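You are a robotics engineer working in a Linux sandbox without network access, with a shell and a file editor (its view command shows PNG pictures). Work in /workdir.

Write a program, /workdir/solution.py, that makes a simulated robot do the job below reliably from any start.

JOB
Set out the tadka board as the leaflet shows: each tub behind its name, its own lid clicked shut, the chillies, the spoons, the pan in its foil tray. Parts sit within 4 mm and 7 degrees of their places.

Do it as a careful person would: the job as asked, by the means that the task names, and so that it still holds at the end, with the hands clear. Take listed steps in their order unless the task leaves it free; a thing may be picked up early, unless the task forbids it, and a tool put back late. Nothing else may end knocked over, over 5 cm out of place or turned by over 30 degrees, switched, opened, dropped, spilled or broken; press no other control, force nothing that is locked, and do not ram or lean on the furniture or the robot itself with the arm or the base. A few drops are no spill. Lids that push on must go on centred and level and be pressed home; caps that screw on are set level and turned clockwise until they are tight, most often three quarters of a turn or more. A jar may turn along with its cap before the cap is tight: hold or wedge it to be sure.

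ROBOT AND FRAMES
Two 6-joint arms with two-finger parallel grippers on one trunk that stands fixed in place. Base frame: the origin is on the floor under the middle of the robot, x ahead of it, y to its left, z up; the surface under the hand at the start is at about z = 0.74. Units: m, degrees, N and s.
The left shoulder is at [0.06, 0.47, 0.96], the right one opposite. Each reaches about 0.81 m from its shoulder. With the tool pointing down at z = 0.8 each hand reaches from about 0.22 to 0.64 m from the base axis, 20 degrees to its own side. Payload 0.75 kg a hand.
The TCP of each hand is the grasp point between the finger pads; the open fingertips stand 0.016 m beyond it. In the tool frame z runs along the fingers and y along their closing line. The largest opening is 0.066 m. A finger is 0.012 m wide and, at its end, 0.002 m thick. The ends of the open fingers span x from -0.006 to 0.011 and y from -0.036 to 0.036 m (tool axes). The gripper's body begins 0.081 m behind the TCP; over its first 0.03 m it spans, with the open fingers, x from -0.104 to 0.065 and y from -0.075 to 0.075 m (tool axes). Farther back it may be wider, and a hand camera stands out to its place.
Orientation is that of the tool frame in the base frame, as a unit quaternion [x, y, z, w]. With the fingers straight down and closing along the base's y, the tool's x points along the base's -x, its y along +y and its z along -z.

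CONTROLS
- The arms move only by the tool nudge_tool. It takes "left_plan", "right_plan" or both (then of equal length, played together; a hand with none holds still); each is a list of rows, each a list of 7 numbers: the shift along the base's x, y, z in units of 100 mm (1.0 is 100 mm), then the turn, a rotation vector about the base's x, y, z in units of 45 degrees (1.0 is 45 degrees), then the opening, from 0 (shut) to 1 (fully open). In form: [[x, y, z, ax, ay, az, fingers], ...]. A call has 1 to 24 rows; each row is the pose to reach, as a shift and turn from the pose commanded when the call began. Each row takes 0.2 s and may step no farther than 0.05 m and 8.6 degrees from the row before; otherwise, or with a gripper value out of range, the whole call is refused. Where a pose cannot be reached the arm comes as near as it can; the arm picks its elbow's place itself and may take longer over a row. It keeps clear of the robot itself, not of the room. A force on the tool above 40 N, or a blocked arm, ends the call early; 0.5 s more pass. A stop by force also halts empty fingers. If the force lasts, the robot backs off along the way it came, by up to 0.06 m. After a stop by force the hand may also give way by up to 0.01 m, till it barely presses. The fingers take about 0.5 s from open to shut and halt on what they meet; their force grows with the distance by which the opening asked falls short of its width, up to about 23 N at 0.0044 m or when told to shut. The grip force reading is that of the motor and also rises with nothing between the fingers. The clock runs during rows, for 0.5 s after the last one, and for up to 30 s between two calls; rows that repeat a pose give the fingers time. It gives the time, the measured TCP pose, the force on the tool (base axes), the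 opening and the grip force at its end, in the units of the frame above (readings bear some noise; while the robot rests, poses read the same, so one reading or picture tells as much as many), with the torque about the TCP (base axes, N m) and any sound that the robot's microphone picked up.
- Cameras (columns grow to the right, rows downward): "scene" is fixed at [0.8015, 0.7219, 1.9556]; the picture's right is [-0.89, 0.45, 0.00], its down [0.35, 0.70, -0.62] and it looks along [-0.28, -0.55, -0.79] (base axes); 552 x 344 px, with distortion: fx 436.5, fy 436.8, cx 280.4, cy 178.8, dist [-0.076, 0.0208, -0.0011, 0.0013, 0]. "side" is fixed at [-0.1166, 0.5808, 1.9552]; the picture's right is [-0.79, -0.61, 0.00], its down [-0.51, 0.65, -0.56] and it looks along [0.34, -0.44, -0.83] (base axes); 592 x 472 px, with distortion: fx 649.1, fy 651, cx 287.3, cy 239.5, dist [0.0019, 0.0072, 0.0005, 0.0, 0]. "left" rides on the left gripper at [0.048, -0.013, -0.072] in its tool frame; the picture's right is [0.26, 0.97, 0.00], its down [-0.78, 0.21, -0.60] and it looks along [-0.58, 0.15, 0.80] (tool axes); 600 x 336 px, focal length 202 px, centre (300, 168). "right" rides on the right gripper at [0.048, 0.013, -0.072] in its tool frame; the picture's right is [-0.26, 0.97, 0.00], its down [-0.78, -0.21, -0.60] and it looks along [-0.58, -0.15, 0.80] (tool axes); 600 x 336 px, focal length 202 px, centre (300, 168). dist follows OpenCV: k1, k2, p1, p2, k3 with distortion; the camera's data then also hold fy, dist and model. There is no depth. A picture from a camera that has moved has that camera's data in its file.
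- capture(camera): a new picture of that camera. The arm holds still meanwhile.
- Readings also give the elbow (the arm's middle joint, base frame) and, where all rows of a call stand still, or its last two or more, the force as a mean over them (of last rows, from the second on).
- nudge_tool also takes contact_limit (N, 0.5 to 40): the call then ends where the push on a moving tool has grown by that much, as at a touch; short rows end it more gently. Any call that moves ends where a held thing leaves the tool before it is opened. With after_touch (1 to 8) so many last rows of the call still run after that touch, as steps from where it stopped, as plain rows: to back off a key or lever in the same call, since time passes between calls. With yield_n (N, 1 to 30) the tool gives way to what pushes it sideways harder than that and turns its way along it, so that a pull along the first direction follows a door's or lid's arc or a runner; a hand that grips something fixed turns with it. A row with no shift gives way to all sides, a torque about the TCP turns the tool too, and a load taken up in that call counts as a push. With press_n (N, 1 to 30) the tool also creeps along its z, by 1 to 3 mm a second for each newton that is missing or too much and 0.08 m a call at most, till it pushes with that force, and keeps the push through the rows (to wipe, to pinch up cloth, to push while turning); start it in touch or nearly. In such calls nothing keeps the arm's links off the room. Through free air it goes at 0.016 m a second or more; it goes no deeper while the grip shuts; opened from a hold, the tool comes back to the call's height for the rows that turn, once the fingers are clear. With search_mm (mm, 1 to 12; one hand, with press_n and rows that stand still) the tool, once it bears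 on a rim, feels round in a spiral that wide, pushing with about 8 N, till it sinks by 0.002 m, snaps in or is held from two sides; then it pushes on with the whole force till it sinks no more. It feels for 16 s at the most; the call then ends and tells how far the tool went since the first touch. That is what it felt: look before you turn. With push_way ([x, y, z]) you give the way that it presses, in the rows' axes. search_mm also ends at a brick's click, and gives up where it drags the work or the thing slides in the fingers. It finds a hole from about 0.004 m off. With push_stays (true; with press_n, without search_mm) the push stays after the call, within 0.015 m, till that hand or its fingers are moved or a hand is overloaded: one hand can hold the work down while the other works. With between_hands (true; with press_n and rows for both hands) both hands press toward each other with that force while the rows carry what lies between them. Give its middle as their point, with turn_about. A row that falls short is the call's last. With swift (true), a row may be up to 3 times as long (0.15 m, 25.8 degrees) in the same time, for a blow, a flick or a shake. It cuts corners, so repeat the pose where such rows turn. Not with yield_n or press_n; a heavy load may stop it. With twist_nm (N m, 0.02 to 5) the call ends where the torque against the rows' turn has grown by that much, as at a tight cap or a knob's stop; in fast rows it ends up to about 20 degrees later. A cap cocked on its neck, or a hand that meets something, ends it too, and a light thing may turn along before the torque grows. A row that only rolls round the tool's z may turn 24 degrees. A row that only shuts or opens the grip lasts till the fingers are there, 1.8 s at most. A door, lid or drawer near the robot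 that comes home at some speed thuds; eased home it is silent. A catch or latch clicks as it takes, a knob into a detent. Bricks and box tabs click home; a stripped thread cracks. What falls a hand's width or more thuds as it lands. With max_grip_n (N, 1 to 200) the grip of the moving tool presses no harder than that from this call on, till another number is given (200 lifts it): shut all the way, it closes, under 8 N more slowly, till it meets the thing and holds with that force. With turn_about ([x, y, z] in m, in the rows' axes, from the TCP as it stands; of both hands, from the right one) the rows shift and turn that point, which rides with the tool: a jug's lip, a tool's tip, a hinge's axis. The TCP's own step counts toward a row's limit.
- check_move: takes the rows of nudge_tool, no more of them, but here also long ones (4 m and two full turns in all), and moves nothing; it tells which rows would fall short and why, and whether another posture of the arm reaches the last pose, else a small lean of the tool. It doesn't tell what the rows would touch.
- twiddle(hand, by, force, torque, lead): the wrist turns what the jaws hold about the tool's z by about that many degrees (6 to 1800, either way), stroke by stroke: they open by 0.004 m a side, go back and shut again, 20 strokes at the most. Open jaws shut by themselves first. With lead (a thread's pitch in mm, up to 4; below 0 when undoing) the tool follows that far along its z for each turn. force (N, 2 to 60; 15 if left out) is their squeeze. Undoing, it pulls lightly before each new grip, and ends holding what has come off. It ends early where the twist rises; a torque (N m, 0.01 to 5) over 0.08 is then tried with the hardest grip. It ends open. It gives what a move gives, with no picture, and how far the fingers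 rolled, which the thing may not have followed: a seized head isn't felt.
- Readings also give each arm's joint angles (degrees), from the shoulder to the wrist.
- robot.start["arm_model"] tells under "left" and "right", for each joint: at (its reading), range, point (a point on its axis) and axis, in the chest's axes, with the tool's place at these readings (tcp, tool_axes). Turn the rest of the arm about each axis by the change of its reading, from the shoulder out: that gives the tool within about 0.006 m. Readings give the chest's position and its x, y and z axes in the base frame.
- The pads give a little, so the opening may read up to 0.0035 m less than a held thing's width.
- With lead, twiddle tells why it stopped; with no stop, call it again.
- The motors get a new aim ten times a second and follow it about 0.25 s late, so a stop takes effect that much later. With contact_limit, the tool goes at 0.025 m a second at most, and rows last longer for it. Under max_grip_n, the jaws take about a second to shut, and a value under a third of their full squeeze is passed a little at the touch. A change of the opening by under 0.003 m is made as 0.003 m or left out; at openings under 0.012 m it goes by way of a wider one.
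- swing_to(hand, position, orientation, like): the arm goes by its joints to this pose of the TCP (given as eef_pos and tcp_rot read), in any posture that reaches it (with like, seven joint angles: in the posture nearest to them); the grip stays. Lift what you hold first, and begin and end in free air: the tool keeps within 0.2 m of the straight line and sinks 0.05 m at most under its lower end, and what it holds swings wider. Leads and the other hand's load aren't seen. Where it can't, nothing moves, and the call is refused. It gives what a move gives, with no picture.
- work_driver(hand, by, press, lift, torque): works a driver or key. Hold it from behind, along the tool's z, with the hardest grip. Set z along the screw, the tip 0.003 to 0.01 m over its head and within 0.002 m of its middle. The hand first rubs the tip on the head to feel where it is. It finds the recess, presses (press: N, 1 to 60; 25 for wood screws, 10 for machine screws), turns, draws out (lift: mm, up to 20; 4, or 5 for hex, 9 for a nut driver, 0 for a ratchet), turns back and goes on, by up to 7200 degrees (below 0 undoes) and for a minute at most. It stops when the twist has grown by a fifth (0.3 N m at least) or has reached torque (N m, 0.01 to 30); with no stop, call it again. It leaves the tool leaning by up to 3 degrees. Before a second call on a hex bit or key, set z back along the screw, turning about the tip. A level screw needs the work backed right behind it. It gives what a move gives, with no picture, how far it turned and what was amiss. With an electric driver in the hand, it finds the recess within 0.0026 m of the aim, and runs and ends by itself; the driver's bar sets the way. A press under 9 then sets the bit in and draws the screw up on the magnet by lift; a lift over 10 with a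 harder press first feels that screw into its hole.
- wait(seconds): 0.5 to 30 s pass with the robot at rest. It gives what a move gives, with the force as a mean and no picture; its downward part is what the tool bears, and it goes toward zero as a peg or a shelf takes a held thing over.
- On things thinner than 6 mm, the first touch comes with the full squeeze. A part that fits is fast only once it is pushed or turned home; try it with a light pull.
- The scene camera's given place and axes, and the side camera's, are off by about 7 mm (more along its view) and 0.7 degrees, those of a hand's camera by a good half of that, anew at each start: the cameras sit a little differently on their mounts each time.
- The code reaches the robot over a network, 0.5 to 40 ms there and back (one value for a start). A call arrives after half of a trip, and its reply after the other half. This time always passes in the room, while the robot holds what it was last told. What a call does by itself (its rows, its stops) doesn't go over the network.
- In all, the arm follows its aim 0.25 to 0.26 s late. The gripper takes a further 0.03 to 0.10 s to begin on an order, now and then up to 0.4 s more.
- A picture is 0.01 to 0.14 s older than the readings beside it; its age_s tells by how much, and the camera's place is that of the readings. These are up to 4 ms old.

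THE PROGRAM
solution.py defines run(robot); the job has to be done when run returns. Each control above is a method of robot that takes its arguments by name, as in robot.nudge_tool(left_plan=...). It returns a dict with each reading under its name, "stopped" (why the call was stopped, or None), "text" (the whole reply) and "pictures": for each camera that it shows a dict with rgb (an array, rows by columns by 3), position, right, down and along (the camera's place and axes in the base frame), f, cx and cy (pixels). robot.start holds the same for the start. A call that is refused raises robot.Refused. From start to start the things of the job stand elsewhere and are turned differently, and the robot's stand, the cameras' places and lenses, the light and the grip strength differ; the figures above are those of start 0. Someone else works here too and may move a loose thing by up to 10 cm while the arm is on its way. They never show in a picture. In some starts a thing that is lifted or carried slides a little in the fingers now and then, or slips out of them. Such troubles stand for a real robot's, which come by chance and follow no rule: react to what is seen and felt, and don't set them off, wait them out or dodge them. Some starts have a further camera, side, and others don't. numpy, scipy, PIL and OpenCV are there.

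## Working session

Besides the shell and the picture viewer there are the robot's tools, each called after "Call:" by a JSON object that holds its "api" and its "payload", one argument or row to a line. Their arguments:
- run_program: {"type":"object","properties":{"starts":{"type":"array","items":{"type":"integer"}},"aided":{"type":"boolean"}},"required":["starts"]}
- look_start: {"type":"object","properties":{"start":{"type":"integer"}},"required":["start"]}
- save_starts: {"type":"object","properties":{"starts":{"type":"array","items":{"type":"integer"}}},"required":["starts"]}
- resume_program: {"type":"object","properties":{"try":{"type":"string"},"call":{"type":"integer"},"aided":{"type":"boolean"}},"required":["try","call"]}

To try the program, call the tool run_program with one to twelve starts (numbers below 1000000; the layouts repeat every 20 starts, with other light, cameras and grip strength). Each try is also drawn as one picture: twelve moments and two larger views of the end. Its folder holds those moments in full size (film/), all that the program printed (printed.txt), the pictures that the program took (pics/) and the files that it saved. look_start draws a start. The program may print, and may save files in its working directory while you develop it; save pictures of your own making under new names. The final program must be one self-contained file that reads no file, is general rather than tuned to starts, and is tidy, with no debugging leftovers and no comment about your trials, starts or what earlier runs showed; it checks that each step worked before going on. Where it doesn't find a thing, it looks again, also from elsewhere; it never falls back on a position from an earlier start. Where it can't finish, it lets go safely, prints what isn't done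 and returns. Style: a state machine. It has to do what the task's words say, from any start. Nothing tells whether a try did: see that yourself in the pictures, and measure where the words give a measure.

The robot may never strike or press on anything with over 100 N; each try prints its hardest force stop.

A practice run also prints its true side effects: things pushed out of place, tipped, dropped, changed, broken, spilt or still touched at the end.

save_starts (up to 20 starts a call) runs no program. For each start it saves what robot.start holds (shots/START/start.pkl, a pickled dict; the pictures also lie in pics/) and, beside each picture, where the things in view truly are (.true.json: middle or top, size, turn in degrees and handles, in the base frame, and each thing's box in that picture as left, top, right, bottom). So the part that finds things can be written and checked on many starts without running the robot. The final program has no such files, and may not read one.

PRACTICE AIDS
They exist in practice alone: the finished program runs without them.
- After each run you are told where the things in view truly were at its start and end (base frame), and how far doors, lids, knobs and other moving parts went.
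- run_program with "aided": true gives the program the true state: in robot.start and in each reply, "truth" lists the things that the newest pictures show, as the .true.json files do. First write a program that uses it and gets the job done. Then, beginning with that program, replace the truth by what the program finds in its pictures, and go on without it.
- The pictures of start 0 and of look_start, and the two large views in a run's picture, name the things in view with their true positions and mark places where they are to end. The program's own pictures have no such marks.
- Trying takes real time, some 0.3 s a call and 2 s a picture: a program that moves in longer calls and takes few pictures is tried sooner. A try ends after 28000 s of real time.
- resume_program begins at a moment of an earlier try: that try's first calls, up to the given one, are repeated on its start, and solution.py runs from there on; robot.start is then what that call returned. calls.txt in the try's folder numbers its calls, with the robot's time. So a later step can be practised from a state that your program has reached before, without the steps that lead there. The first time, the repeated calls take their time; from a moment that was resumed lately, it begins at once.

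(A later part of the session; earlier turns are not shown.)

```bash
cd /workdir/dev; python3 - <<'EOF'
from ed import sub
sub('60_','POKE_FORCES, POKE_WEIGHT = (1.0, 1.4, 1.8, 2.2), 2.5','POKE_FORCES, POKE_WEIGHT = (1.4, 1.8, 2.2, 2.2, 2.2), 2.5')
sub('60_','''        if self.in_place(part) or part.jammed(scene.board.place) and not self.tries[part, State.COAX]:
            return State.CHECK
''','''        if self.in_place(part):
            return State.CHECK
        if self.worth_coaxing(part):
            return State.COAX
''')
sub('60_','''            hopeful = part.jammed(scene.board.place) and self.tries[part, State.COAX] < len(POKE_FORCES)
            return State.COAX if hopeful else State.PLAN
''','''            return State.COAX if self.worth_coaxing(part) else State.PLAN
''')
sub('60_','''        arm, part, scene = self.transfer.arm, self.part, self.scene
        arm.set_opening(FULL_OPENING)
''','''        arm, part = self.transfer.arm, self.part
        arm.set_opening(FULL_OPENING)
''')
sub('60_','''    def examine(self, part, views, second_look=True):''','''    def worth_coaxing(self, part):
        return part.jammed(self.scene.board.place) and self.tries[part, State.COAX] < len(POKE_FORCES)

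    def examine(self, part, views, second_look=True):''')
sub('25_','''RAIL_TOP))

''','''RAIL_TOP))
RECESS_WALLS = [Solid(pose((*RECESS, -HOLE_DEPTH), rot_z(turn * DEG)) @ pose((RECESS_RADIUS + 0.035, 0, 0)),
                      (0.07, 0.075, HOLE_DEPTH)) for turn in range(0, 360, 30)]

''')
sub('40_','''def find(thing, views, solids, area):
    """The fit of the thing if the views show it in this area, else None."""''','''def find(thing, views, solids, area, heights=None):
    """The fit of the thing if the views show it in this area, else None."""''')
sub('40_','for height in rest.heights if best_margin < 0.15 else ():','for height in (heights or rest.heights) if best_margin < 0.15 else ():')
sub('45_','''    def supports(self):
        return [TABLE_SOLID, *self.board.solids()[:1], *(solid for mat in self.mats for solid in mat.solids())]

    def blinds(self, thing):
        """What may hide the thing from a camera."""
        return self.loose_solids(thing) + self.board.solids()[::2]
''','''    def mat_solids(self):
        return [solid for mat in self.mats for solid in mat.solids()]

    def slab(self, hollow=False):
        """The board's slab, whole or with the foil's recess hollowed out."""
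        if not hollow:
            return self.board.solids()[:1]
        floor = self.board.body[0].placed(raised(self.board.place, -HOLE_DEPTH))
        return [floor, *(wall.placed(self.board.place) for wall in RECESS_WALLS)]

    def in_recess(self, thing):
        """Tells whether a small thing has fallen into the foil's recess."""
        return (thing.place is not None and thing.reach < RECESS_RADIUS
                and norm((thing.centre - apply(self.board.place, (*RECESS, 0)))[:2]) < RECESS_RADIUS)

    def supports(self, hollow=False):
        return [TABLE_SOLID, *self.slab(hollow), *self.mat_solids()]

    def blinds(self, thing, hollow=False):
        """What may hide the thing from a camera."""
        return self.loose_solids(thing) + self.slab(hollow or self.in_recess(thing)) + self.board.solids()[2:]
''')
sub('45_','''        fit = find(thing, views, solids, area)
''','''        fit = find(thing, views, solids, area)
        if fit is None and thing.last_seen is not None and thing.reach < RECESS_RADIUS:
            recess = area_round(apply(self.board.place, (*RECESS, 0)), RECESS_RADIUS)
            fit = find(thing, views, self.blinds(thing, hollow=True), recess, [BOARD_TOP - HOLE_DEPTH])
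''')
sub('50_','scene.supports(), scene.obstacles(part, part.base)','scene.supports(scene.in_recess(part)), scene.obstacles(part, part.base)')
sub('50_','''        return clearance(points, self.obstacles).min() > 12 * MM and clearance(under, self.supports[2:]).max() < 0''',
'''        return clearance(points, self.obstacles).min() > 12 * MM and clearance(under, self.scene.mat_solids()).max() < 0''')
EOF
grep -n "supports" ../src/55_drag.py; cat > t_rec.py <<'EOF'
from util import *
run='079_start144'; R,L,F=rec(run); S=pickle.load(open(f'/workdir/runs/{run}/snap.pkl','rb'))
k=[i for i,s in enumerate(S) if s[0]==516][0]; j=snap(run,k); sc=j.scene; ch=sc.chillies[2]
vs=[vw(run,n) for n in (117,118,119)]; ch.last_seen=np.array([.459,.023,.766])
print([ (t.name,round(t.reach*1000)) for t in sc.parts[:3]+sc.parts[8:9]+sc.parts[-4:]])
sc.search(ch,vs,area_round(ch.last_seen,.15)); print(ch.place is not None and ((ch.place[:3,3]/MM).round(),yaw_of(ch.place)/DEG,tilt_of(ch.place)/DEG))
if ch.place is not None:
    print(sc.refit(ch,vs),(ch.place[:3,3]/MM).round()); t=Planner(sc,j.arms,ch).plan(); print(t and (t.arm.hand,t.target[:3,3]))
ims=[canvas(v,1) for v in vs]; sheet('p',ims,2)
EOF
python3 t_rec.py
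```

```text
10:        self.supports = [scene.supports()[0], *scene.supports()[2:]]
12:        self.mats = [Solid(raised(mat.place, -0.1), (*mat.size[:2], 0.2)) for mat in self.supports[1:]]
72:                scores.append(np.minimum(scores[-1], ease(arm, way[mark] @ board.tools, board.gape, self.supports,
[('pan', 115), ('foil tray', 87), ('ghee tub', 38), ('yellow lid', 34), ('right chilli', 32), ('large spoon', 68), ('medium spoon', 61), ('small spoon', 54)]
(array([324.,  68., 762.]), 148.6552529246213, 12.795254913483525)
False [324.  68. 762.]
('right', array([-0.03,  0.05,  0.  ]))
```

View /workdir/view/p.png

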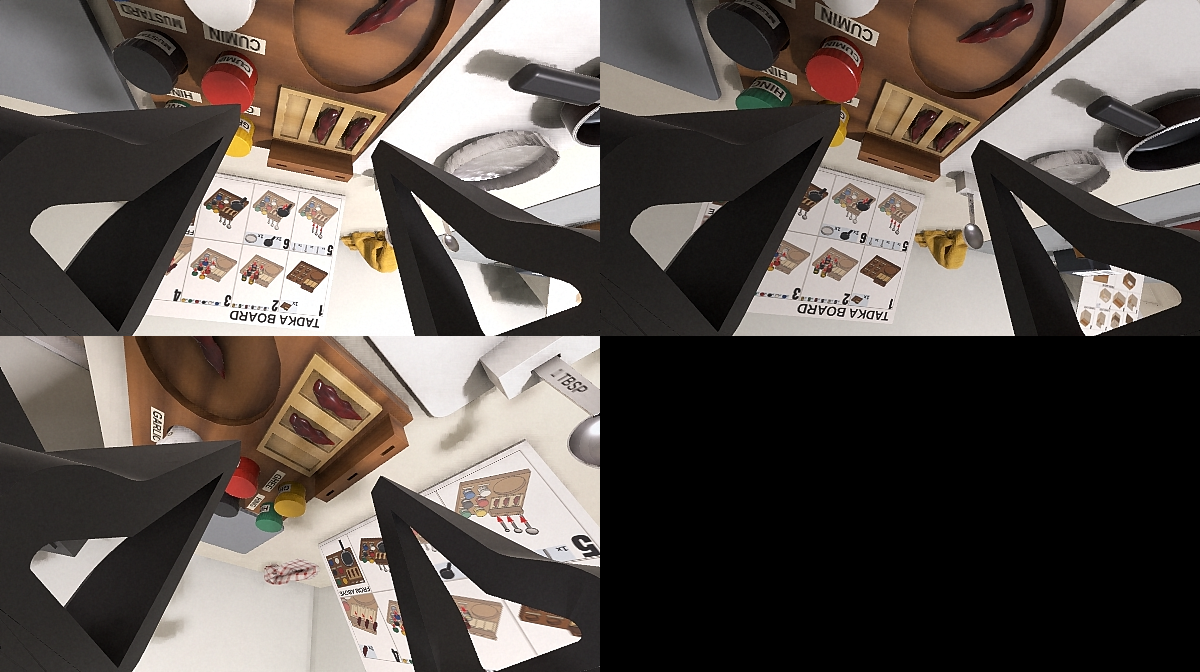

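```bash
cd /workdir/dev; python3 - <<'EOF'
from ed import sub
sub('45_','''        solids = self.board.solids() if thing is self.holder else self.blinds(thing)
        fit = find(thing, views, solids, area)
        if fit is None and thing.last_seen is not None and thing.reach < RECESS_RADIUS:
            recess = area_round(apply(self.board.place, (*RECESS, 0)), RECESS_RADIUS)
            fit = find(thing, views, self.blinds(thing, hollow=True), recess, [BOARD_TOP - HOLE_DEPTH])
''','''        solids, fit = self.board.solids() if thing is self.holder else self.blinds(thing), None
        if thing.last_seen is not None and thing.reach < RECESS_RADIUS:
            recess = area_round(apply(self.board.place, (*RECESS, 0)), RECESS_RADIUS - 0.02)
            fit = find(thing, views, self.blinds(thing, hollow=True), recess, [BOARD_TOP - HOLE_DEPTH])
        if fit is None or fit.share < 0.65:
            fit = find(thing, views, solids, area)
''')
sub('55_','[scene.supports()[0], *scene.supports()[2:]]','[TABLE_SOLID, *scene.mat_solids()]')
EOF
python3 t_rec.py | tail -3
cat > ../exp/drops.py <<'EOF'
_bb=Job.bring_board; _rng=np.random.default_rng(); _DROP=[]; _ON=[]
def _x(s):
    sc=s.scene
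    if not _ON:
        t=[0,*_rng.choice([1,2,3,4,5],2,replace=False)]; sp=_rng.choice(3,2,replace=False); ch=sc.chillies[_rng.integers(3)]
        _ON.extend([*[sc.tubs[i] for i in t],*[sc.lids[i] for i in t],ch,*[sc.spoons[i] for i in sp]])
        _DROP.extend([sc.tubs[t[1]],sc.tubs[t[2]],sc.lids[0],ch,*[sc.spoons[i] for i in sp]])
        for p in sc.parts:
            if p not in _ON: s.tries[p]=MOST_TRIES
    return _bb(s)
Job.bring_board=_x
Job.inspect=lambda s: State.END
_c=Job.carry
def _carry(s):
    if s.part in _DROP:
        _DROP.remove(s.part); arm=s.transfer.arm; way=s.way(arm,raised(s.way_in()[0],.012))
        steps=steps_along(arm.hand,[arm.tool,*way],0.025); k=int(_rng.uniform(.15,.85)*len(steps))
        with contextlib.suppress(Slip):
            arm.send(arm.aims_along(steps[:k+1])[0]); arm.set_opening(min(.066,s.part.gape+.01),rows=2,max_grip_n=30); arm.set_opening(0.,rows=2)
        _log('  DROPPED',s.part.name,f'#{len(s.robot.log)-1}',((arm.tool@s.held)[:3,3]/MM).round(),'w',round(arm.width/MM))
        raise Slip('dropped')
    return _c(s)
Job.carry=_carry
_f=Job.find
def _find(s):
    if s.part.last_seen is None and s.tries[s.part,State.FIND]>=2: s.tries[s.part,State.FIND]=3; s.tries[s.part]=MOST_TRIES; return State.CHOOSE
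    return _f(s)
Job.find=_find
def print(*a):
    if 'Traceback' in str(a[0]) or 'Error' in str(a[0]): builtins.print(str(a[0])[-150:])
_MAX=900
EOF
cd ..; python3 dev/build.py dev/trace.py exp/drops.py; python3 -c "import solution" && echo ok
```

```text
(array([324.,  68., 762.]), 148.6552529246213, 12.795254913483525)
False [324.  68. 762.]
('right', array([-0.03,  0.05,  0.  ]))
ok
```

```bash
cd /workdir/dev; cat >> t_rec.py <<'EOF'
import lib
o=lib.fit_thing
def f(th,g,*a):
    r=o(th,g,*a); print((g[:3,3]/MM).round(),round(yaw_of(g)/DEG),round(tilt_of(g)/DEG),'->',(r.place[:3,3]/MM).round(),round(yaw_of(r.place)/DEG),round(tilt_of(r.place)/DEG),f'{r.share:.2f}/{r.seen} p{r.painted:.2f}'); return r
lib.fit_thing=f; ch.place=None
rc=area_round(apply(sc.board.place,(*RECESS,0)),RECESS_RADIUS-.02)
r=find(ch,vs,sc.blinds(ch,True),rc,[BOARD_TOP-HOLE_DEPTH]); print(r and r.share)
ims=[]
for v in vs:
    im=canvas(v,2); dots(im,v.project(ch.shape(apply(inverse(r.place),v.eye)).placed(r.place).points),2); c=v.project(r.place[:3,3][None])[0]*2; x=int(np.clip(c[0]-150,0,900)); ims.append(im[:160,x:x+300])
sheet('p',ims,3)
EOF
python3 t_rec.py | tail -n +5 | head -24
```

```text
[337.  65. 752.] 150 0 -> [337.  66. 753.] 149 0 0.44/127 p0.77
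[337.  66. 753.] 149 0 -> [338.  65. 754.] 150 4 0.44/131 p0.74
[337.  67. 753.] 149 12 -> [336.  67. 753.] 147 9 0.41/127 p0.91
[336.  67. 753.] 149 12 -> [335.  66. 753.] 146 10 0.46/114 p0.94
[336.  65. 753.] 149 12 -> [334.  65. 753.] 148 18 0.49/123 p0.95
[337.  65. 753.] 149 12 -> [333.  68. 751.] 145 18 0.54/112 p0.96
[338.  65. 753.] 149 12 -> [332.  70. 750.] 147 6 0.52/100 p0.90
[338.  67. 753.] 149 12 -> [338.  67. 754.] 149 10 0.45/126 p0.76
NoneTraceback (most recent call last):
  File "/workdir/dev/t_rec.py", line 19, in <module>
    im=canvas(v,2); dots(im,v.project(ch.shape(apply(inverse(r.place),v.eye)).placed(r.place).points),2); c=v.project(r.place[:3,3][None])[0]*2; x=int(np.clip(c[0]-150,0,900)); ims.append(im[:160,x:x+300])
                                                             ^^^^^^^
AttributeError: 'NoneType' object has no attribute 'place'
```

```bash
cd /workdir/dev; python3 - <<'EOF'
from util import *
run='079_start144'; R,L,F=rec(run); S=pickle.load(open(f'/workdir/runs/{run}/snap.pkl','rb'))
k=[i for i,s in enumerate(S) if s[0]==516][0]; j=snap(run,k); sc=j.scene; ch=sc.chillies[2]
vs=[vw(run,n) for n in (117,118,119)]
ims=[]
for roll in (0,180,90,-90):
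  g=pose((.337,.066,.753),rot_z(149*DEG))@pose((0,0,.006+.003*(abs(roll)==90)),rot_x(roll*DEG))@pose((0,0,-.006))
  print(roll,[f'{fit_thing(ch,g,V,sc.blinds(ch,True),12).share:.2f}' for V in (vs,vs[:1],vs[1:2],vs[2:])])
  if roll in(0,180):
    r=fit_thing(ch,g,vs,sc.blinds(ch,True),12)
    for v in vs:
      im=canvas(v,2); dots(im,v.project(ch.shape(apply(inverse(r.place),v.eye)).placed(r.place).points),2); c=v.project(r.place[:3,3][None])[0]*2; x=int(np.clip(c[0]-150,0,900)); ims.append(im[:130,x:x+300])
sheet('p',ims,3)
EOF
```

```text
0 ['0.43', '0.27', '0.44', '0.62']
180 ['0.39', '0.47', '0.39', '0.59']
90 ['0.37', '0.54', '0.43', '0.70']
-90 ['0.54', '0.67', '0.54', '0.69']
```

View /workdir/view/p.png

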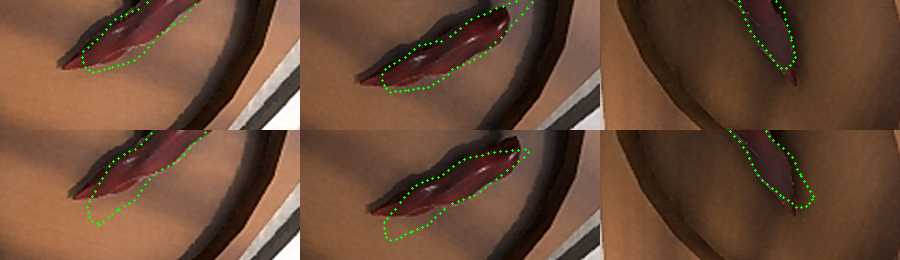

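```bash
cd /workdir/dev; python3 - <<'EOF'
from ed import sub
sub('26_','''    rests = (Rest(np.eye(4), 24),)
''','''    rests, lookalikes = (Rest(np.eye(4), 24),), (180,)
''')
sub('40_','''            margin = thing.margin(max(fits, key=worth)) + rest.allowance if fits else -1.0
            if margin > best_margin:
                best, best_margin = max(fits, key=worth), margin
                break
            doubtful += fits
    if best is not None:
        return best_turned(thing, best, views, solids)
''','''            if fits:
                fit = best_turned(thing, max(fits, key=worth), views, solids)
                if thing.margin(fit) + rest.allowance > best_margin:
                    best, best_margin = fit, thing.margin(fit) + rest.allowance
                    break
            doubtful += fits
    if best is not None:
        return best
''')
sub('40_','''fit.place @ pose(rotation=rot_z(turn * DEG)), views, solids) for turn in turns)],
               key=lambda fit: fit.merit)''','''fit.place @ pose(rotation=rot_z(turn * DEG)), views, solids, 8)
                       for turn in turns)], key=lambda fit: fit.merit)''')
EOF
python3 t_rec.py | sed -n 2,8p; python3 b_survey.py 077_start12
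```

```text
(array([324.,  68., 762.]), 148.6552529246213, 12.795254913483525)
False [324.  68. 762.]
('right', array([-0.03,  0.05,  0.  ]))
[337.  65. 752.] 150 0 -> [337.  66. 753.] 149 0 0.44/127 p0.77
[337.  66. 753.] -31 0 -> [343.  61. 753.] -30 0 0.35/137 p0.62
[337.  66. 753.] 149 0 -> [338.  65. 754.] 150 4 0.44/131 p0.74
[337.  67. 753.] 149 12 -> [336.  67. 753.] 147 9 0.41/127 p0.91
077_start126 26 ['spoon holder 29mm 0.76']
cpu [27. 29.] 7
Pan [0.74 0.83 0.83 0.85 0.87 0.9 ]
Foil [0.7  0.71 0.74 0.75 0.83 0.85]
Tub [0.48 0.53 0.54 0.54 0.54 0.55]
Lid [0.55 0.71 0.77 0.77 0.77 0.82]
Chilli [0.69 0.72 0.76 0.84 0.87 0.88]
Spoon [0.7  0.71 0.76 0.76 0.78 0.79]Traceback (most recent call last):
  File "/workdir/dev/t_rec.py", line 19, in <module>
    im=canvas(v,2); dots(im,v.project(ch.shape(apply(inverse(r.place),v.eye)).placed(r.place).points),2); c=v.project(r.place[:3,3][None])[0]*2; x=int(np.clip(c[0]-150,0,900)); ims.append(im[:160,x:x+300])
                                                             ^^^^^^^
AttributeError: 'NoneType' object has no attribute 'place'
```

```bash
cd /workdir/dev; python3 - <<'EOF'
from util import *
run='079_start144'; R,L,F=rec(run); S=pickle.load(open(f'/workdir/runs/{run}/snap.pkl','rb'))
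k=[i for i,s in enumerate(S) if s[0]==516][0]; j=snap(run,k); sc=j.scene; ch=sc.chillies[2]
vs=[vw(run,n) for n in (117,118,119)]
for roll in (0,180,90,-90):
  g=pose((.343,.063,.7522),rot_z(-31*DEG))@pose((0,0,.006+.003*(abs(roll)==90)),rot_x(roll*DEG))@pose((0,0,-.006))
  fs=[fit_thing(ch,g,V,sc.blinds(ch,True),20) for V in (vs,vs[:1],vs[1:2],vs[2:])]
  print(roll,[f'{f.share:.2f}' for f in fs],(apply(fs[0].place,ch.middle)/MM).round())
EOF
```

```text
0 ['0.36', '0.45', '0.39', '0.68'] [346.  59. 758.]
180 ['0.60', '0.60', '0.52', '0.80'] [342.  63. 757.]
90 ['0.50', '0.49', '0.48', '0.71'] [343.  61. 759.]
-90 ['0.69', '0.76', '0.57', '0.65'] [342.  62. 759.]
```

```bash
cd /workdir; python3 dev/build.py dev/trace.py exp/drops.py; python3 -c "import solution" && echo ok
```

```text
ok
```

Call:
{"api": "run_program", "payload": {
  "starts": [180,181,182,183,185,187,188,189,191,193],
  "aided": true
}}

```text
start 180: the program ran to its end; ended at 984 s after 578 calls; force stops 0; side effects: none; picture: runs/081_start180/film.png
truly, at the start (base frame, m): tadka board middle [0.444, -0.033, 0.771], turned -92.0 degrees; ghee tub middle [0.54, -0.243, 0.773], turned -62.0 degrees; hing tub middle [0.477, -0.245, 0.773], turned -90.0 degrees; cumin tub middle [0.56, -0.391, 0.773], turned 8.0 degrees; mustard tub middle [0.477, -0.325, 0.773], turned -90.0 degrees; garlic tub middle [0.477, -0.405, 0.773], turned -90.0 degrees; turmeric tub middle [0.557, -0.325, 0.773], turned -90.0 degrees; large ghee spoon middle [0.573, 0.24, 0.818], turned -85.0 degrees; medium cumin spoon middle [0.561, 0.343, 0.811], turned -85.0 degrees; small hing spoon middle [0.563, 0.291, 0.806], turned -85.0 degrees; foil drip tray middle [0.455, 0.338, 0.762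], turned -85.0 degrees; black tadka pan middle [0.333, 0.282, 0.77], turned -77.0 degrees; whole chilli middle [0.401, 0.198, 0.755], turned -94.0 degrees; whole chilli middle [0.453, 0.202, 0.755], turned -85.0 degrees; whole chilli middle [0.505, 0.207, 0.755], turned -76.0 degrees; yellow lid middle [0.317, -0.325, 0.755], turned 90.0 degrees
truly, at the end (base frame, m): tadka board middle [0.444, -0.033, 0.771], turned -92.0 degrees; ghee tub middle [0.535, -0.073, 0.776], turned -92.0 degrees; hing tub middle [0.532, -0.145, 0.776], turned -91.0 degrees; cumin tub middle [0.543, -0.274, 0.77], turned 47.0 degrees; mustard tub middle [0.477, -0.325, 0.773], turned -90.0 degrees; garlic tub middle [0.477, -0.405, 0.773], turned -90.0 degrees; turmeric tub middle [0.565, -0.329, 0.773], turned -91.0 degrees; large ghee spoon middle [0.644, 0.23, 0.746], turned -86.0 degrees; medium cumin spoon middle [0.561, 0.343, 0.811], turned -85.0 degrees; small hing spoon middle [0.613, 0.18, 0.747], turned -88.0 degrees; foil drip tray middle [0.455, 0.338, 0.762], turned -85.0 degrees; black tadka pan middle [0.334, 0.282, 0.77], turned -77.0 degrees; whole chilli middle [0.401, 0.198, 0.755], turned -94.0 degrees; whole chilli middle [0.453, 0.202, 0.755], turned -85.0 degrees; whole chilli middle [0.5, 0.038, 0.774], turned -2.0 degrees; yellow lid middle [0.535, -0.073, 0.797], turned 167.0 degrees

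start 181: the program ran to its end; ended at 869 s after 501 calls; force stops 0; side effects: none; picture: runs/081_start181/film.png
truly, at the start (base frame, m): tadka board middle [0.483, 0.03, 0.771], turned -87.0 degrees; ghee tub middle [0.607, -0.195, 0.773], turned -90.0 degrees; hing tub middle [0.527, -0.195, 0.773], turned -90.0 degrees; cumin tub middle [0.607, -0.355, 0.773], turned -90.0 degrees; mustard tub middle [0.527, -0.275, 0.773], turned -90.0 degrees; garlic tub middle [0.539, -0.364, 0.773], turned 158.0 degrees; turmeric tub middle [0.596, -0.288, 0.773], turned 118.0 degrees; large ghee spoon middle [0.609, 0.313, 0.818], turned -92.0 degrees; medium cumin spoon middle [0.61, 0.417, 0.811], turned -92.0 degrees; small hing spoon middle [0.606, 0.366, 0.806], turned -92.0 degrees; foil drip tray middle [0.505, 0.426, 0.762], turned -92.0 degrees; black tadka pan middle [0.377, 0.386, 0.77], turned -84.0 degrees; whole chilli middle [0.433, 0.294, 0.755], turned -101.0 degrees; whole chilli middle [0.485, 0.291, 0.755], turned -92.0 degrees; whole chilli middle [0.538, 0.289, 0.755], turned -83.0 degrees; yellow lid middle [0.367, -0.275, 0.755], turned 90.0 degrees
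truly, at the end (base frame, m): tadka board middle [0.409, 0.005, 0.771], turned -90.0 degrees; ghee tub middle [0.502, -0.031, 0.776], turned -87.0 degrees; hing tub middle [0.527, -0.195, 0.773], turned -90.0 degrees; cumin tub middle [0.583, -0.235, 0.77], turned -80.0 degrees; mustard tub middle [0.527, -0.275, 0.773], turned -91.0 degrees; garlic tub middle [0.437, -0.316, 0.77], turned -69.0 degrees; turmeric tub middle [0.596, -0.288, 0.773], turned 118.0 degrees; large ghee spoon middle [0.529, 0.124, 0.833], turned -89.0 degrees; medium cumin spoon middle [0.662, 0.246, 0.745], turned 111.0 degrees; small hing spoon middle [0.608, 0.367, 0.806], turned -92.0 degrees; foil drip tray middle [0.506, 0.426, 0.762], turned -92.0 degrees; black tadka pan middle [0.378, 0.385, 0.77], turned -84.0 degrees; whole chilli middle [0.434, 0.293, 0.755], turned -102.0 degrees; whole chilli middle [0.487, 0.291, 0.755], turned -93.0 degrees; whole chilli middle [0.46, 0.118, 0.774], turned 0.0 degrees; yellow lid middle [0.502, -0.031, 0.797], turned -143.0 degrees

start 182: the program ran to its end; ended at 1252 s after 642 calls; force stops 0; side effects: none; picture: runs/081_start182/film.png
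truly, at the start (base frame, m): tadka board middle [0.525, 0.026, 0.771], turned -90.0 degrees; ghee tub middle [0.617, -0.189, 0.773], turned -91.0 degrees; hing tub middle [0.537, -0.188, 0.773], turned -91.0 degrees; cumin tub middle [0.628, -0.351, 0.773], turned -24.0 degrees; mustard tub middle [0.519, -0.265, 0.773], turned -79.0 degrees; garlic tub middle [0.532, -0.335, 0.773], turned 97.0 degrees; turmeric tub middle [0.615, -0.269, 0.773], turned -91.0 degrees; large ghee spoon middle [0.626, 0.305, 0.818], turned -85.0 degrees; medium cumin spoon middle [0.614, 0.408, 0.811], turned -85.0 degrees; small hing spoon middle [0.616, 0.356, 0.806], turned -85.0 degrees; foil drip tray middle [0.509, 0.403, 0.762], turned -85.0 degrees; black tadka pan middle [0.387, 0.347, 0.77], turned -77.0 degrees; whole chilli middle [0.454, 0.263, 0.755], turned -94.0 degrees; whole chilli middle [0.506, 0.267, 0.755], turned -85.0 degrees; whole chilli middle [0.559, 0.272, 0.755], turned -76.0 degrees; yellow lid middle [0.375, -0.265, 0.755], turned 89.0 degrees
truly, at the end (base frame, m): tadka board middle [0.42, 0.013, 0.771], turned -90.0 degrees; ghee tub middle [0.511, -0.026, 0.776], turned -92.0 degrees; hing tub middle [0.57, -0.228, 0.773], turned -98.0 degrees; cumin tub middle [0.628, -0.351, 0.773], turned -24.0 degrees; mustard tub middle [0.449, -0.218, 0.77], turned -82.0 degrees; garlic tub middle [0.485, -0.166, 0.77], turned -24.0 degrees; turmeric tub middle [0.615, -0.269, 0.773], turned -91.0 degrees; large ghee spoon middle [0.624, 0.308, 0.818], turned -84.0 degrees; medium cumin spoon middle [0.712, 0.371, 0.745], turned -84.0 degrees; small hing spoon middle [0.415, 0.08, 0.767], turned 64.0 degrees; foil drip tray middle [0.506, 0.405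, 0.762], turned -84.0 degrees; black tadka pan middle [0.384, 0.348, 0.77], turned -76.0 degrees; whole chilli middle [0.473, 0.126, 0.774], turned 0.0 degrees; whole chilli middle [0.505, 0.269, 0.755], turned -84.0 degrees; whole chilli middle [0.557, 0.274, 0.755], turned -75.0 degrees; yellow lid middle [0.511, -0.026, 0.797], turned 90.0 degrees

start 183: the program ran to its end; ended at 1131 s after 736 calls; force stops 0; side effects: none; picture: runs/081_start183/film.png
truly, at the start (base frame, m): tadka board middle [0.54, 0.015, 0.771], turned -90.0 degrees; ghee tub middle [0.597, -0.182, 0.773], turned 69.0 degrees; hing tub middle [0.517, -0.19, 0.773], turned -26.0 degrees; cumin tub middle [0.607, -0.355, 0.773], turned -90.0 degrees; mustard tub middle [0.527, -0.275, 0.773], turned -90.0 degrees; garlic tub middle [0.527, -0.355, 0.773], turned -90.0 degrees; turmeric tub middle [0.607, -0.275, 0.773], turned -90.0 degrees; large ghee spoon middle [0.617, 0.27, 0.818], turned -88.0 degrees; medium cumin spoon middle [0.611, 0.374, 0.811], turned -88.0 degrees; small hing spoon middle [0.61, 0.322, 0.806], turned -88.0 degrees; foil drip tray middle [0.505, 0.375, 0.762], turned -88.0 degrees; black tadka pan middle [0.38, 0.326, 0.77], turned -80.0 degrees; whole chilli middle [0.443, 0.238, 0.755], turned -97.0 degrees; whole chilli middle [0.495, 0.239, 0.755], turned -88.0 degrees; whole chilli middle [0.548, 0.241, 0.755], turned -79.0 degrees; yellow lid middle [0.38, -0.278, 0.755], turned 94.0 degrees
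truly, at the end (base frame, m): tadka board middle [0.415, 0.003, 0.771], turned -90.0 degrees; ghee tub middle [0.508, -0.034, 0.776], turned -91.0 degrees; hing tub middle [0.517, -0.19, 0.773], turned -27.0 degrees; cumin tub middle [0.428, -0.037, 0.776], turned -93.0 degrees; mustard tub middle [0.528, -0.275, 0.773], turned -90.0 degrees; garlic tub middle [0.527, -0.355, 0.773], turned -90.0 degrees; turmeric tub middle [0.49, -0.259, 0.772], turned 176.0 degrees; large ghee spoon middle [0.617, 0.27, 0.818], turned -88.0 degrees; medium cumin spoon middle [0.625, 0.227, 0.746], turned -83.0 degrees; small hing spoon middle [0.528, 0.185, 0.743], turned -88.0 degrees; foil drip tray middle [0.505, 0.375, 0.762], turned -88.0 degrees; black tadka pan middle [0.38, 0.326, 0.77], turned -80.0 degrees; whole chilli middle [0.466, 0.035, 0.774], turned -1.0 degrees; whole chilli middle [0.495, 0.239, 0.755], turned -88.0 degrees; whole chilli middle [0.548, 0.241, 0.755], turned -79.0 degrees; yellow lid middle [0.426, -0.166, 0.755], turned -40.0 degrees

start 185: the program ran to its end; ended at 1053 s after 851 calls; force stops 0; side effects: none; picture: runs/081_start185/film.png
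truly, at the start (base frame, m): tadka board middle [0.411, 0.019, 0.771], turned -88.0 degrees; ghee tub middle [0.557, -0.195, 0.773], turned -90.0 degrees; hing tub middle [0.477, -0.195, 0.773], turned -90.0 degrees; cumin tub middle [0.557, -0.355, 0.773], turned -90.0 degrees; mustard tub middle [0.477, -0.275, 0.773], turned -90.0 degrees; garlic tub middle [0.476, -0.341, 0.773], turned 32.0 degrees; turmeric tub middle [0.568, -0.278, 0.773], turned 163.0 degrees; large ghee spoon middle [0.576, 0.284, 0.818], turned -89.0 degrees; medium cumin spoon middle [0.571, 0.388, 0.811], turned -89.0 degrees; small hing spoon middle [0.57, 0.336, 0.806], turned -89.0 degrees; foil drip tray middle [0.466, 0.39, 0.762], turned -89.0 degrees; black tadka pan middle [0.34, 0.344, 0.77], turned -81.0 degrees; whole chilli middle [0.401, 0.255, 0.755], turned -98.0 degrees; whole chilli middle [0.454, 0.255, 0.755], turned -89.0 degrees; whole chilli middle [0.506, 0.256, 0.755], turned -80.0 degrees; yellow lid middle [0.317, -0.275, 0.755], turned 90.0 degrees
truly, at the end (base frame, m): tadka board middle [0.411, 0.019, 0.771], turned -88.0 degrees; ghee tub middle [0.505, -0.016, 0.776], turned -90.0 degrees; hing tub middle [0.508, -0.088, 0.776], turned -88.0 degrees; cumin tub middle [0.557, -0.355, 0.773], turned -90.0 degrees; mustard tub middle [0.428, -0.089, 0.776], turned -87.0 degrees; garlic tub middle [0.476, -0.341, 0.773], turned 32.0 degrees; turmeric tub middle [0.568, -0.278, 0.773], turned 163.0 degrees; large ghee spoon middle [0.576, 0.284, 0.818], turned -89.0 degrees; medium cumin spoon middle [0.58, 0.095, 0.745], turned 18.0 degrees; small hing spoon middle [0.528, 0.053, 0.821], turned -88.0 degrees; foil drip tray middle [0.466, 0.39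, 0.762], turned -89.0 degrees; black tadka pan middle [0.34, 0.344, 0.77], turned -81.0 degrees; whole chilli middle [0.401, 0.255, 0.755], turned -98.0 degrees; whole chilli middle [0.468, 0.188, 0.746], turned -12.0 degrees; whole chilli middle [0.506, 0.256, 0.755], turned -80.0 degrees; yellow lid middle [0.446, -0.152, 0.755], turned -166.0 degrees

start 187: the program ran to its end; ended at 1105 s after 594 calls; force stops 0; side effects: none; picture: runs/081_start187/film.png
truly, at the start (base frame, m): tadka board middle [0.439, 0.025, 0.771], turned -89.0 degrees; ghee tub middle [0.557, -0.203, 0.773], turned -93.0 degrees; hing tub middle [0.469, -0.184, 0.773], turned -69.0 degrees; cumin tub middle [0.549, -0.363, 0.773], turned -93.0 degrees; mustard tub middle [0.473, -0.279, 0.773], turned -93.0 degrees; garlic tub middle [0.469, -0.358, 0.773], turned -93.0 degrees; turmeric tub middle [0.553, -0.283, 0.773], turned -93.0 degrees; large ghee spoon middle [0.556, 0.291, 0.818], turned -88.0 degrees; medium cumin spoon middle [0.55, 0.395, 0.811], turned -88.0 degrees; small hing spoon middle [0.549, 0.343, 0.806], turned -88.0 degrees; foil drip tray middle [0.444, 0.396, 0.762], turned -88.0 degrees; black tadka pan middle [0.319, 0.347, 0.77], turned -80.0 degrees; whole chilli middle [0.382, 0.259, 0.755], turned -97.0 degrees; whole chilli middle [0.434, 0.261, 0.755], turned -88.0 degrees; whole chilli middle [0.487, 0.262, 0.755], turned -79.0 degrees; yellow lid middle [0.313, -0.27, 0.755], turned 87.0 degrees
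truly, at the end (base frame, m): tadka board middle [0.439, 0.025, 0.771], turned -89.0 degrees; ghee tub middle [0.531, -0.011, 0.776], turned -87.0 degrees; hing tub middle [0.469, -0.184, 0.773], turned -69.0 degrees; cumin tub middle [0.549, -0.363, 0.773], turned -93.0 degrees; mustard tub middle [0.454, -0.084, 0.776], turned -90.0 degrees; garlic tub middle [0.469, -0.358, 0.773], turned -93.0 degrees; turmeric tub middle [0.428, -0.144, 0.769], turned -136.0 degrees; large ghee spoon middle [0.62, 0.202, 0.743], turned 4.0 degrees; medium cumin spoon middle [0.55, 0.395, 0.811], turned -88.0 degrees; small hing spoon middle [0.47, 0.208, 0.75], turned -77.0 degrees; foil drip tray middle [0.444, 0.396, 0.762], turned -88.0 degrees; black tadka pan middle [0.319, 0.347, 0.77], turned -80.0 degrees; whole chilli middle [0.382, 0.259, 0.755], turned -97.0 degrees; whole chilli middle [0.484, 0.187, 0.745], turned 14.0 degrees; whole chilli middle [0.487, 0.262, 0.755], turned -79.0 degrees; yellow lid middle [0.531, -0.011, 0.797], turned 178.0 degrees

start 188: the program ran to its end; ended at 1240 s after 889 calls; force stops 4, the hardest at 44 N; side effects: none; picture: runs/081_start188/film.png
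truly, at the start (base frame, m): tadka board middle [0.479, -0.022, 0.771], turned -90.0 degrees; ghee tub middle [0.557, -0.245, 0.773], turned -90.0 degrees; hing tub middle [0.497, -0.23, 0.773], turned -161.0 degrees; cumin tub middle [0.572, -0.411, 0.773], turned 138.0 degrees; mustard tub middle [0.477, -0.325, 0.773], turned -90.0 degrees; garlic tub middle [0.477, -0.405, 0.773], turned -90.0 degrees; turmeric tub middle [0.573, -0.311, 0.773], turned 171.0 degrees; large ghee spoon middle [0.567, 0.215, 0.818], turned -94.0 degrees; medium cumin spoon middle [0.572, 0.319, 0.811], turned -94.0 degrees; small hing spoon middle [0.566, 0.267, 0.806], turned -94.0 degrees; foil drip tray middle [0.467, 0.331, 0.762], turned -94.0 degrees; black tadka pan middle [0.338, 0.296, 0.77], turned -86.0 degrees; whole chilli middle [0.39, 0.202, 0.755], turned -103.0 degrees; whole chilli middle [0.443, 0.197, 0.755], turned -94.0 degrees; whole chilli middle [0.495, 0.193, 0.755], turned -85.0 degrees; yellow lid middle [0.317, -0.325, 0.755], turned 90.0 degrees
truly, at the end (base frame, m): tadka board middle [0.404, -0.006, 0.771], turned -91.0 degrees; ghee tub middle [0.497, -0.043, 0.776], turned -90.0 degrees; hing tub middle [0.487, -0.185, 0.766], turned -128.0 degrees; cumin tub middle [0.415, -0.043, 0.776], turned 87.0 degrees; mustard tub middle [0.477, -0.325, 0.773], turned -90.0 degrees; garlic tub middle [0.477, -0.405, 0.773], turned -90.0 degrees; turmeric tub middle [0.573, -0.311, 0.773], turned 171.0 degrees; large ghee spoon middle [0.586, 0.111, 0.754], turned -119.0 degrees; medium cumin spoon middle [0.572, 0.319, 0.811], turned -94.0 degrees; small hing spoon middle [0.569, 0.176, 0.752], turned 158.0 degrees; foil drip tray middle [0.467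, 0.331, 0.762], turned -94.0 degrees; black tadka pan middle [0.338, 0.296, 0.77], turned -86.0 degrees; whole chilli middle [0.39, 0.202, 0.755], turned -103.0 degrees; whole chilli middle [0.46, 0.068, 0.774], turned -2.0 degrees; whole chilli middle [0.495, 0.193, 0.755], turned -85.0 degrees; yellow lid middle [0.42, -0.197, 0.755], turned -10.0 degrees

start 189: the program ran to its end; ended at 1124 s after 847 calls; force stops 0; side effects: none; picture: runs/081_start189/film.png
truly, at the start (base frame, m): tadka board middle [0.51, -0.031, 0.771], turned -88.0 degrees; ghee tub middle [0.607, -0.245, 0.773], turned -90.0 degrees; hing tub middle [0.527, -0.245, 0.773], turned -90.0 degrees; cumin tub middle [0.607, -0.405, 0.773], turned -90.0 degrees; mustard tub middle [0.527, -0.325, 0.773], turned -90.0 degrees; garlic tub middle [0.527, -0.405, 0.773], turned -90.0 degrees; turmeric tub middle [0.592, -0.314, 0.773], turned -94.0 degrees; large ghee spoon middle [0.622, 0.218, 0.818], turned -94.0 degrees; medium cumin spoon middle [0.625, 0.322, 0.811], turned -94.0 degrees; small hing spoon middle [0.62, 0.271, 0.806], turned -94.0 degrees; foil drip tray middle [0.52, 0.333, 0.762], turned -94.0 degrees; black tadka pan middle [0.391, 0.296, 0.77], turned -86.0 degrees; whole chilli middle [0.446, 0.202, 0.755], turned -103.0 degrees; whole chilli middle [0.498, 0.199, 0.755], turned -94.0 degrees; whole chilli middle [0.555, 0.19, 0.755], turned 117.0 degrees; yellow lid middle [0.367, -0.325, 0.755], turned 90.0 degrees
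truly, at the end (base frame, m): tadka board middle [0.416, -0.013, 0.771], turned -89.0 degrees; ghee tub middle [0.511, -0.048, 0.776], turned -85.0 degrees; hing tub middle [0.527, -0.245, 0.773], turned -90.0 degrees; cumin tub middle [0.607, -0.405, 0.773], turned -90.0 degrees; mustard tub middle [0.527, -0.325, 0.773], turned -90.0 degrees; garlic tub middle [0.351, -0.052, 0.776], turned -89.0 degrees; turmeric tub middle [0.35, -0.124, 0.776], turned -86.0 degrees; large ghee spoon middle [0.622, 0.218, 0.818], turned -94.0 degrees; medium cumin spoon middle [0.623, 0.127, 0.745], turned 89.0 degrees; small hing spoon middle [0.607, 0.077, 0.743], turned -88.0 degrees; foil drip tray middle [0.52, 0.333, 0.762], turned -94.0 degrees; black tadka pan middle [0.391, 0.296, 0.77], turned -86.0 degrees; whole chilli middle [0.468, 0.061, 0.774], turned 1.0 degrees; whole chilli middle [0.498, 0.199, 0.755], turned -94.0 degrees; whole chilli middle [0.555, 0.19, 0.755], turned 117.0 degrees; yellow lid middle [0.457, -0.19, 0.753], turned -1.0 degrees

start 191: the program ran to its end; ended at 959 s after 525 calls; force stops 0; side effects: none; picture: runs/081_start191/film.png
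truly, at the start (base frame, m): tadka board middle [0.455, -0.073, 0.771], turned -90.0 degrees; ghee tub middle [0.579, -0.28, 0.773], turned -90.0 degrees; hing tub middle [0.499, -0.28, 0.773], turned -90.0 degrees; cumin tub middle [0.579, -0.44, 0.773], turned -90.0 degrees; mustard tub middle [0.499, -0.36, 0.773], turned -90.0 degrees; garlic tub middle [0.499, -0.44, 0.773], turned -90.0 degrees; turmeric tub middle [0.579, -0.36, 0.773], turned -90.0 degrees; large ghee spoon middle [0.559, 0.217, 0.818], turned -88.0 degrees; medium cumin spoon middle [0.553, 0.32, 0.811], turned -88.0 degrees; small hing spoon middle [0.553, 0.268, 0.806], turned -88.0 degrees; foil drip tray middle [0.447, 0.321, 0.762], turned -88.0 degrees; black tadka pan middle [0.323, 0.271, 0.77], turned -80.0 degrees; whole chilli middle [0.386, 0.183, 0.755], turned -97.0 degrees; whole chilli middle [0.438, 0.185, 0.755], turned -88.0 degrees; whole chilli middle [0.491, 0.187, 0.755], turned -79.0 degrees; yellow lid middle [0.349, -0.349, 0.755], turned -90.0 degrees
truly, at the end (base frame, m): tadka board middle [0.41, -0.032, 0.771], turned -90.0 degrees; ghee tub middle [0.502, -0.07, 0.776], turned -87.0 degrees; hing tub middle [0.499, -0.28, 0.773], turned -90.0 degrees; cumin tub middle [0.545, -0.198, 0.761], turned -78.0 degrees; mustard tub middle [0.554, -0.399, 0.77], turned -39.0 degrees; garlic tub middle [0.499, -0.44, 0.773], turned -90.0 degrees; turmeric tub middle [0.579, -0.36, 0.773], turned -90.0 degrees; large ghee spoon middle [0.563, 0.214, 0.818], turned -88.0 degrees; medium cumin spoon middle [0.588, 0.275, 0.77], turned -95.0 degrees; small hing spoon middle [0.482, 0.132, 0.745], turned 97.0 degrees; foil drip tray middle [0.44, 0.32, 0.762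], turned -93.0 degrees; black tadka pan middle [0.326, 0.27, 0.77], turned -80.0 degrees; whole chilli middle [0.389, 0.182, 0.755], turned -97.0 degrees; whole chilli middle [0.461, 0.041, 0.774], turned 1.0 degrees; whole chilli middle [0.494, 0.185, 0.755], turned -79.0 degrees; yellow lid middle [0.502, -0.07, 0.797], turned -75.0 degrees

start 193: the program ran to its end; ended at 1007 s after 573 calls; force stops 0; side effects: none; picture: runs/081_start193/film.png
truly, at the start (base frame, m): tadka board middle [0.464, 0.018, 0.771], turned -93.0 degrees; ghee tub middle [0.557, -0.195, 0.773], turned -90.0 degrees; hing tub middle [0.477, -0.195, 0.773], turned -90.0 degrees; cumin tub middle [0.576, -0.364, 0.773], turned -120.0 degrees; mustard tub middle [0.477, -0.275, 0.773], turned -90.0 degrees; garlic tub middle [0.477, -0.355, 0.773], turned -90.0 degrees; turmeric tub middle [0.566, -0.26, 0.773], turned -47.0 degrees; large ghee spoon middle [0.58, 0.288, 0.818], turned -89.0 degrees; medium cumin spoon middle [0.574, 0.392, 0.811], turned -89.0 degrees; small hing spoon middle [0.573, 0.34, 0.806], turned -89.0 degrees; foil drip tray middle [0.469, 0.394, 0.762], turned -89.0 degrees; black tadka pan middle [0.344, 0.346, 0.77], turned -81.0 degrees; whole chilli middle [0.405, 0.258, 0.755], turned -98.0 degrees; whole chilli middle [0.458, 0.259, 0.755], turned -89.0 degrees; whole chilli middle [0.51, 0.26, 0.755], turned -80.0 degrees; yellow lid middle [0.317, -0.275, 0.755], turned 90.0 degrees
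truly, at the end (base frame, m): tadka board middle [0.41, 0.01, 0.771], turned -93.0 degrees; ghee tub middle [0.501, -0.032, 0.776], turned -92.0 degrees; hing tub middle [0.477, -0.195, 0.773], turned -90.0 degrees; cumin tub middle [0.576, -0.364, 0.773], turned -120.0 degrees; mustard tub middle [0.416, -0.1, 0.776], turned -93.0 degrees; garlic tub middle [0.341, -0.025, 0.776], turned -94.0 degrees; turmeric tub middle [0.566, -0.26, 0.773], turned -47.0 degrees; large ghee spoon middle [0.58, 0.288, 0.818], turned -89.0 degrees; medium cumin spoon middle [0.59, 0.143, 0.742], turned -109.0 degrees; small hing spoon middle [0.62, 0.329, 0.765], turned -89.0 degrees; foil drip tray middle [0.469, 0.394, 0.762], turned -89.0 degrees; black tadka pan middle [0.344, 0.346, 0.77], turned -81.0 degrees; whole chilli middle [0.405, 0.258, 0.755], turned -98.0 degrees; whole chilli middle [0.468, 0.077, 0.774], turned 0.0 degrees; whole chilli middle [0.51, 0.26, 0.755], turned -80.0 degrees; yellow lid middle [0.501, -0.032, 0.797], turned -126.0 degrees
```

```bash
cd /workdir/dev; cat > drops.py <<'EOF'
"""drops.py RUNprefix: how dropped things landed and what became of them"""
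import pickle,glob,re,sys,numpy as np,collections
rows=[]
for d in sorted(glob.glob(f'/workdir/runs/{sys.argv[1]}*')):
    L=pickle.load(open(d+'/log.pkl','rb')); lines=open(d+'/log.txt').read().split('\n')
    for i,l in enumerate(lines):
        m=re.match(r'  DROPPED (.*?) #(\d+) (\[.*\])',l)
        if not m: continue
        p,c=m.group(1),int(m.group(2)); z=np.array(m.group(3).strip('[]').split(),float); T=None
        for n,k,r in L[c+1:c+14]:
            ts=[t for t in r.get('truth') or [] if all(w in t['name'] for w in p.split()['chilli' in p:])]
            if ts and n=='capture': T=min(ts,key=lambda t:np.hypot(*(np.array(t['centre'][:2])*1000-z[:2]))) ; 
        ev=collections.Counter(); cur=None
        for l2 in lines[i:]:
            h=re.match(r'([A-Z_]+) (.*?) ?#',l2)
            if h: cur=h.group(2); ev[h.group(1)]+=cur==p
            elif cur==p and '!!' in l2: ev[l2.split(None,2)[2][:14]]+=1
            elif cur==p and l2.startswith('  search '+p): ev['none' if 'None' in l2 else 'found']+=1
        rows.append((p.split()[-1],d[-3:],p.split()[0],'z%.0f'%z[2],T and '%s y%.0f t%.0f'%((np.array(T['centre'])*1000).round().astype(int),T['yaw'],T['tilt']),' '.join(f'{k}{v}' for k,v in ev.items() if v and k not in('PLAN','RECOVER','CARRY','CHECK','FIND','dropped','SET_DOWN','PRESS'))))
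for r in sorted(rows): print(*r)
EOF
python3 drops.py 081 | cut -c1-150
```

```text
chilli 180 middle z784 [497  44 775] y-5 t25 found1 APPROACH2 GRASP2
chilli 181 left z815 [497 194 746] y-26 t0 found1 APPROACH1 GRASP1
chilli 182 left z776 [460 190 746] y-46 t0 found1 APPROACH1 GRASP1
chilli 183 right z780 [447 196 755] y-79 t0 found1 APPROACH1 GRASP1
chilli 185 middle z780 [468 188 746] y-12 t0 found3 no grasp will 7
chilli 187 left z783 [491 203 745] y14 t142 none4 found3 no grasp will 7
chilli 188 middle z781 [448 162 761] y-68 t19 found1 APPROACH1 GRASP1
chilli 189 middle z783 [462 101 775] y-23 t16 found1 APPROACH1 GRASP1
chilli 191 middle z779 [447 126 764] y-46 t23 found1 APPROACH2 GRASP2
chilli 193 middle z784 [466 117 774] y-15 t48 found6 APPROACH7 GRASP2 the fingers di1
lid 180 yellow z802 [ 380 -251  766] y54 t27 found2 APPROACH3 GRASP2 the fingers mi1
lid 181 yellow z814 [468 -89 772] y-12 t0 found1 APPROACH1 GRASP1 ALIGN1
lid 182 yellow z805 [ 462 -112  772] y4 t0 found1 APPROACH1 GRASP1 ALIGN1
lid 183 yellow z801 [ 438 -168  771] y33 t5 found2 APPROACH7 GRASP4 the fingers mi2 it does not go2
lid 185 yellow z812 [ 437 -153  755] y-174 t180 found1 APPROACH4 GRASP4 it does not go4
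lid 187 yellow z811 [ 381 -189  767] y39 t31 found1 APPROACH1 GRASP1
lid 188 yellow z804 [ 422 -203  755] y-16 t180 found1 APPROACH4 GRASP4 it does not go4
lid 189 yellow z805 [ 453 -195  754] y-7 t160 found1 APPROACH4 GRASP4 it does not go4
lid 191 yellow z789 [ 393 -285  764] y-123 t23 found1 APPROACH1 GRASP1 ALIGN1
lid 193 yellow z812 [ 370 -204  764] y56 t22 found1 APPROACH1 GRASP1 ALIGN1
spoon 180 large z804 [644 230 746] y-86 t88 found3 no grasp will 7
spoon 180 small z890 [613 180 747] y-88 t94 found3 no grasp will 7
spoon 181 large z805 [612 314 818] y-92 t2 found1 APPROACH1 GRASP1
spoon 181 medium z870 [662 246 745] y111 t90 found3 no grasp will 7
spoon 182 medium z808 [712 371 745] y-84 t90 found3 no grasp will 5
spoon 182 small z825 [415  80 767] y64 t104 found3 no grasp will 7
spoon 183 medium z853 [626 226 746] y-83 t91 found3 no grasp will 7
spoon 183 small z822 [528 185 743] y-88 t90 found4 no grasp will 7 APPROACH1
spoon 185 medium z864 [580  95 745] y18 t90 found4 APPROACH1 no grasp will 5
spoon 185 small z895 [570 335 806] y-89 t2 found1 APPROACH1 GRASP1
spoon 187 large z813 [620 202 743] y4 t83 found3 no grasp will 6
spoon 187 small z901 [470 208 750] y-77 t94 found3 no grasp will 7
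spoon 188 large z817 [586 111 754] y-119 t97 found4 APPROACH1 no grasp will 7 none1
spoon 188 small z891 [569 176 752] y158 t90 found3 no grasp will 7
spoon 189 medium z851 [623 127 745] y89 t90 found4 APPROACH1 no grasp will 7
spoon 189 small z889 [607  77 743] y-88 t90 found3 no grasp will 6
spoon 191 medium z888 [562 294 781] y-73 t136 found3 no grasp will 7
spoon 191 small z891 [482 132 745] y97 t91 found3 no grasp will 5
spoon 193 medium z872 [590 143 742] y-109 t85 found3 no grasp will 7
spoon 193 small z891 [620 329 765] y-89 t118 found6 no grasp will 6 APPROACH3 out of reach1
tub 180 cumin z818 [ 543 -274  770] y47 t90 none5 found1 APPROACH1
tub 180 hing z779 [ 501 -223  773] y-88 t0 found1 APPROACH1 GRASP1
tub 181 cumin z812 [ 588 -242  770] y-66 t90 none3
tub 181 garlic z810 [ 437 -316  770] y-69 t90 found1 APPROACH1 none3
tub 182 garlic z805 [ 499 -194  770] y-32 t90 none3
tub 182 mustard z780 [ 449 -218  770] y-82 t90 none5 found1 no grasp will 3
tub 183 cumin z814 [ 477 -167  780] y-86 t37 found1 APPROACH1 GRASP1
tub 183 turmeric z822 [ 490 -259  772] y177 t83 found1 APPROACH1 none3
tub 185 hing z780 [ 486 -162  773] y-89 t0 found1 APPROACH1 GRASP1
tub 185 mustard z816 [ 443 -157  773] y-99 t0 found1 APPROACH1 GRASP1
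tub 187 mustard z815 [455 -87 782] y-90 t30 found1 APPROACH1 GRASP1
tub 187 turmeric z815 [ 418 -145  769] y-122 t65 none3
tub 188 cumin z814 None found1 APPROACH1 GRASP1
tub 188 hing z779 [ 488 -187  767] y-150 t72 none3
tub 189 garlic z808 [350 -50 781] y-90 t23 found1 APPROACH1 GRASP1
tub 189 turmeric z810 [ 350 -124  776] y-86 t0 found1 APPROACH1
tub 191 cumin z817 [ 545 -198  761] y-78 t89 none3
tub 191 mustard z816 [ 554 -399  770] y-39 t90 none3
tub 193 garlic z821 [ 427 -233  773] y-91 t0 found1 APPROACH1 GRASP1
tub 193 mustard z817 [413 -98 783] y-96 t37 found1 APPROACH1 GRASP1
```

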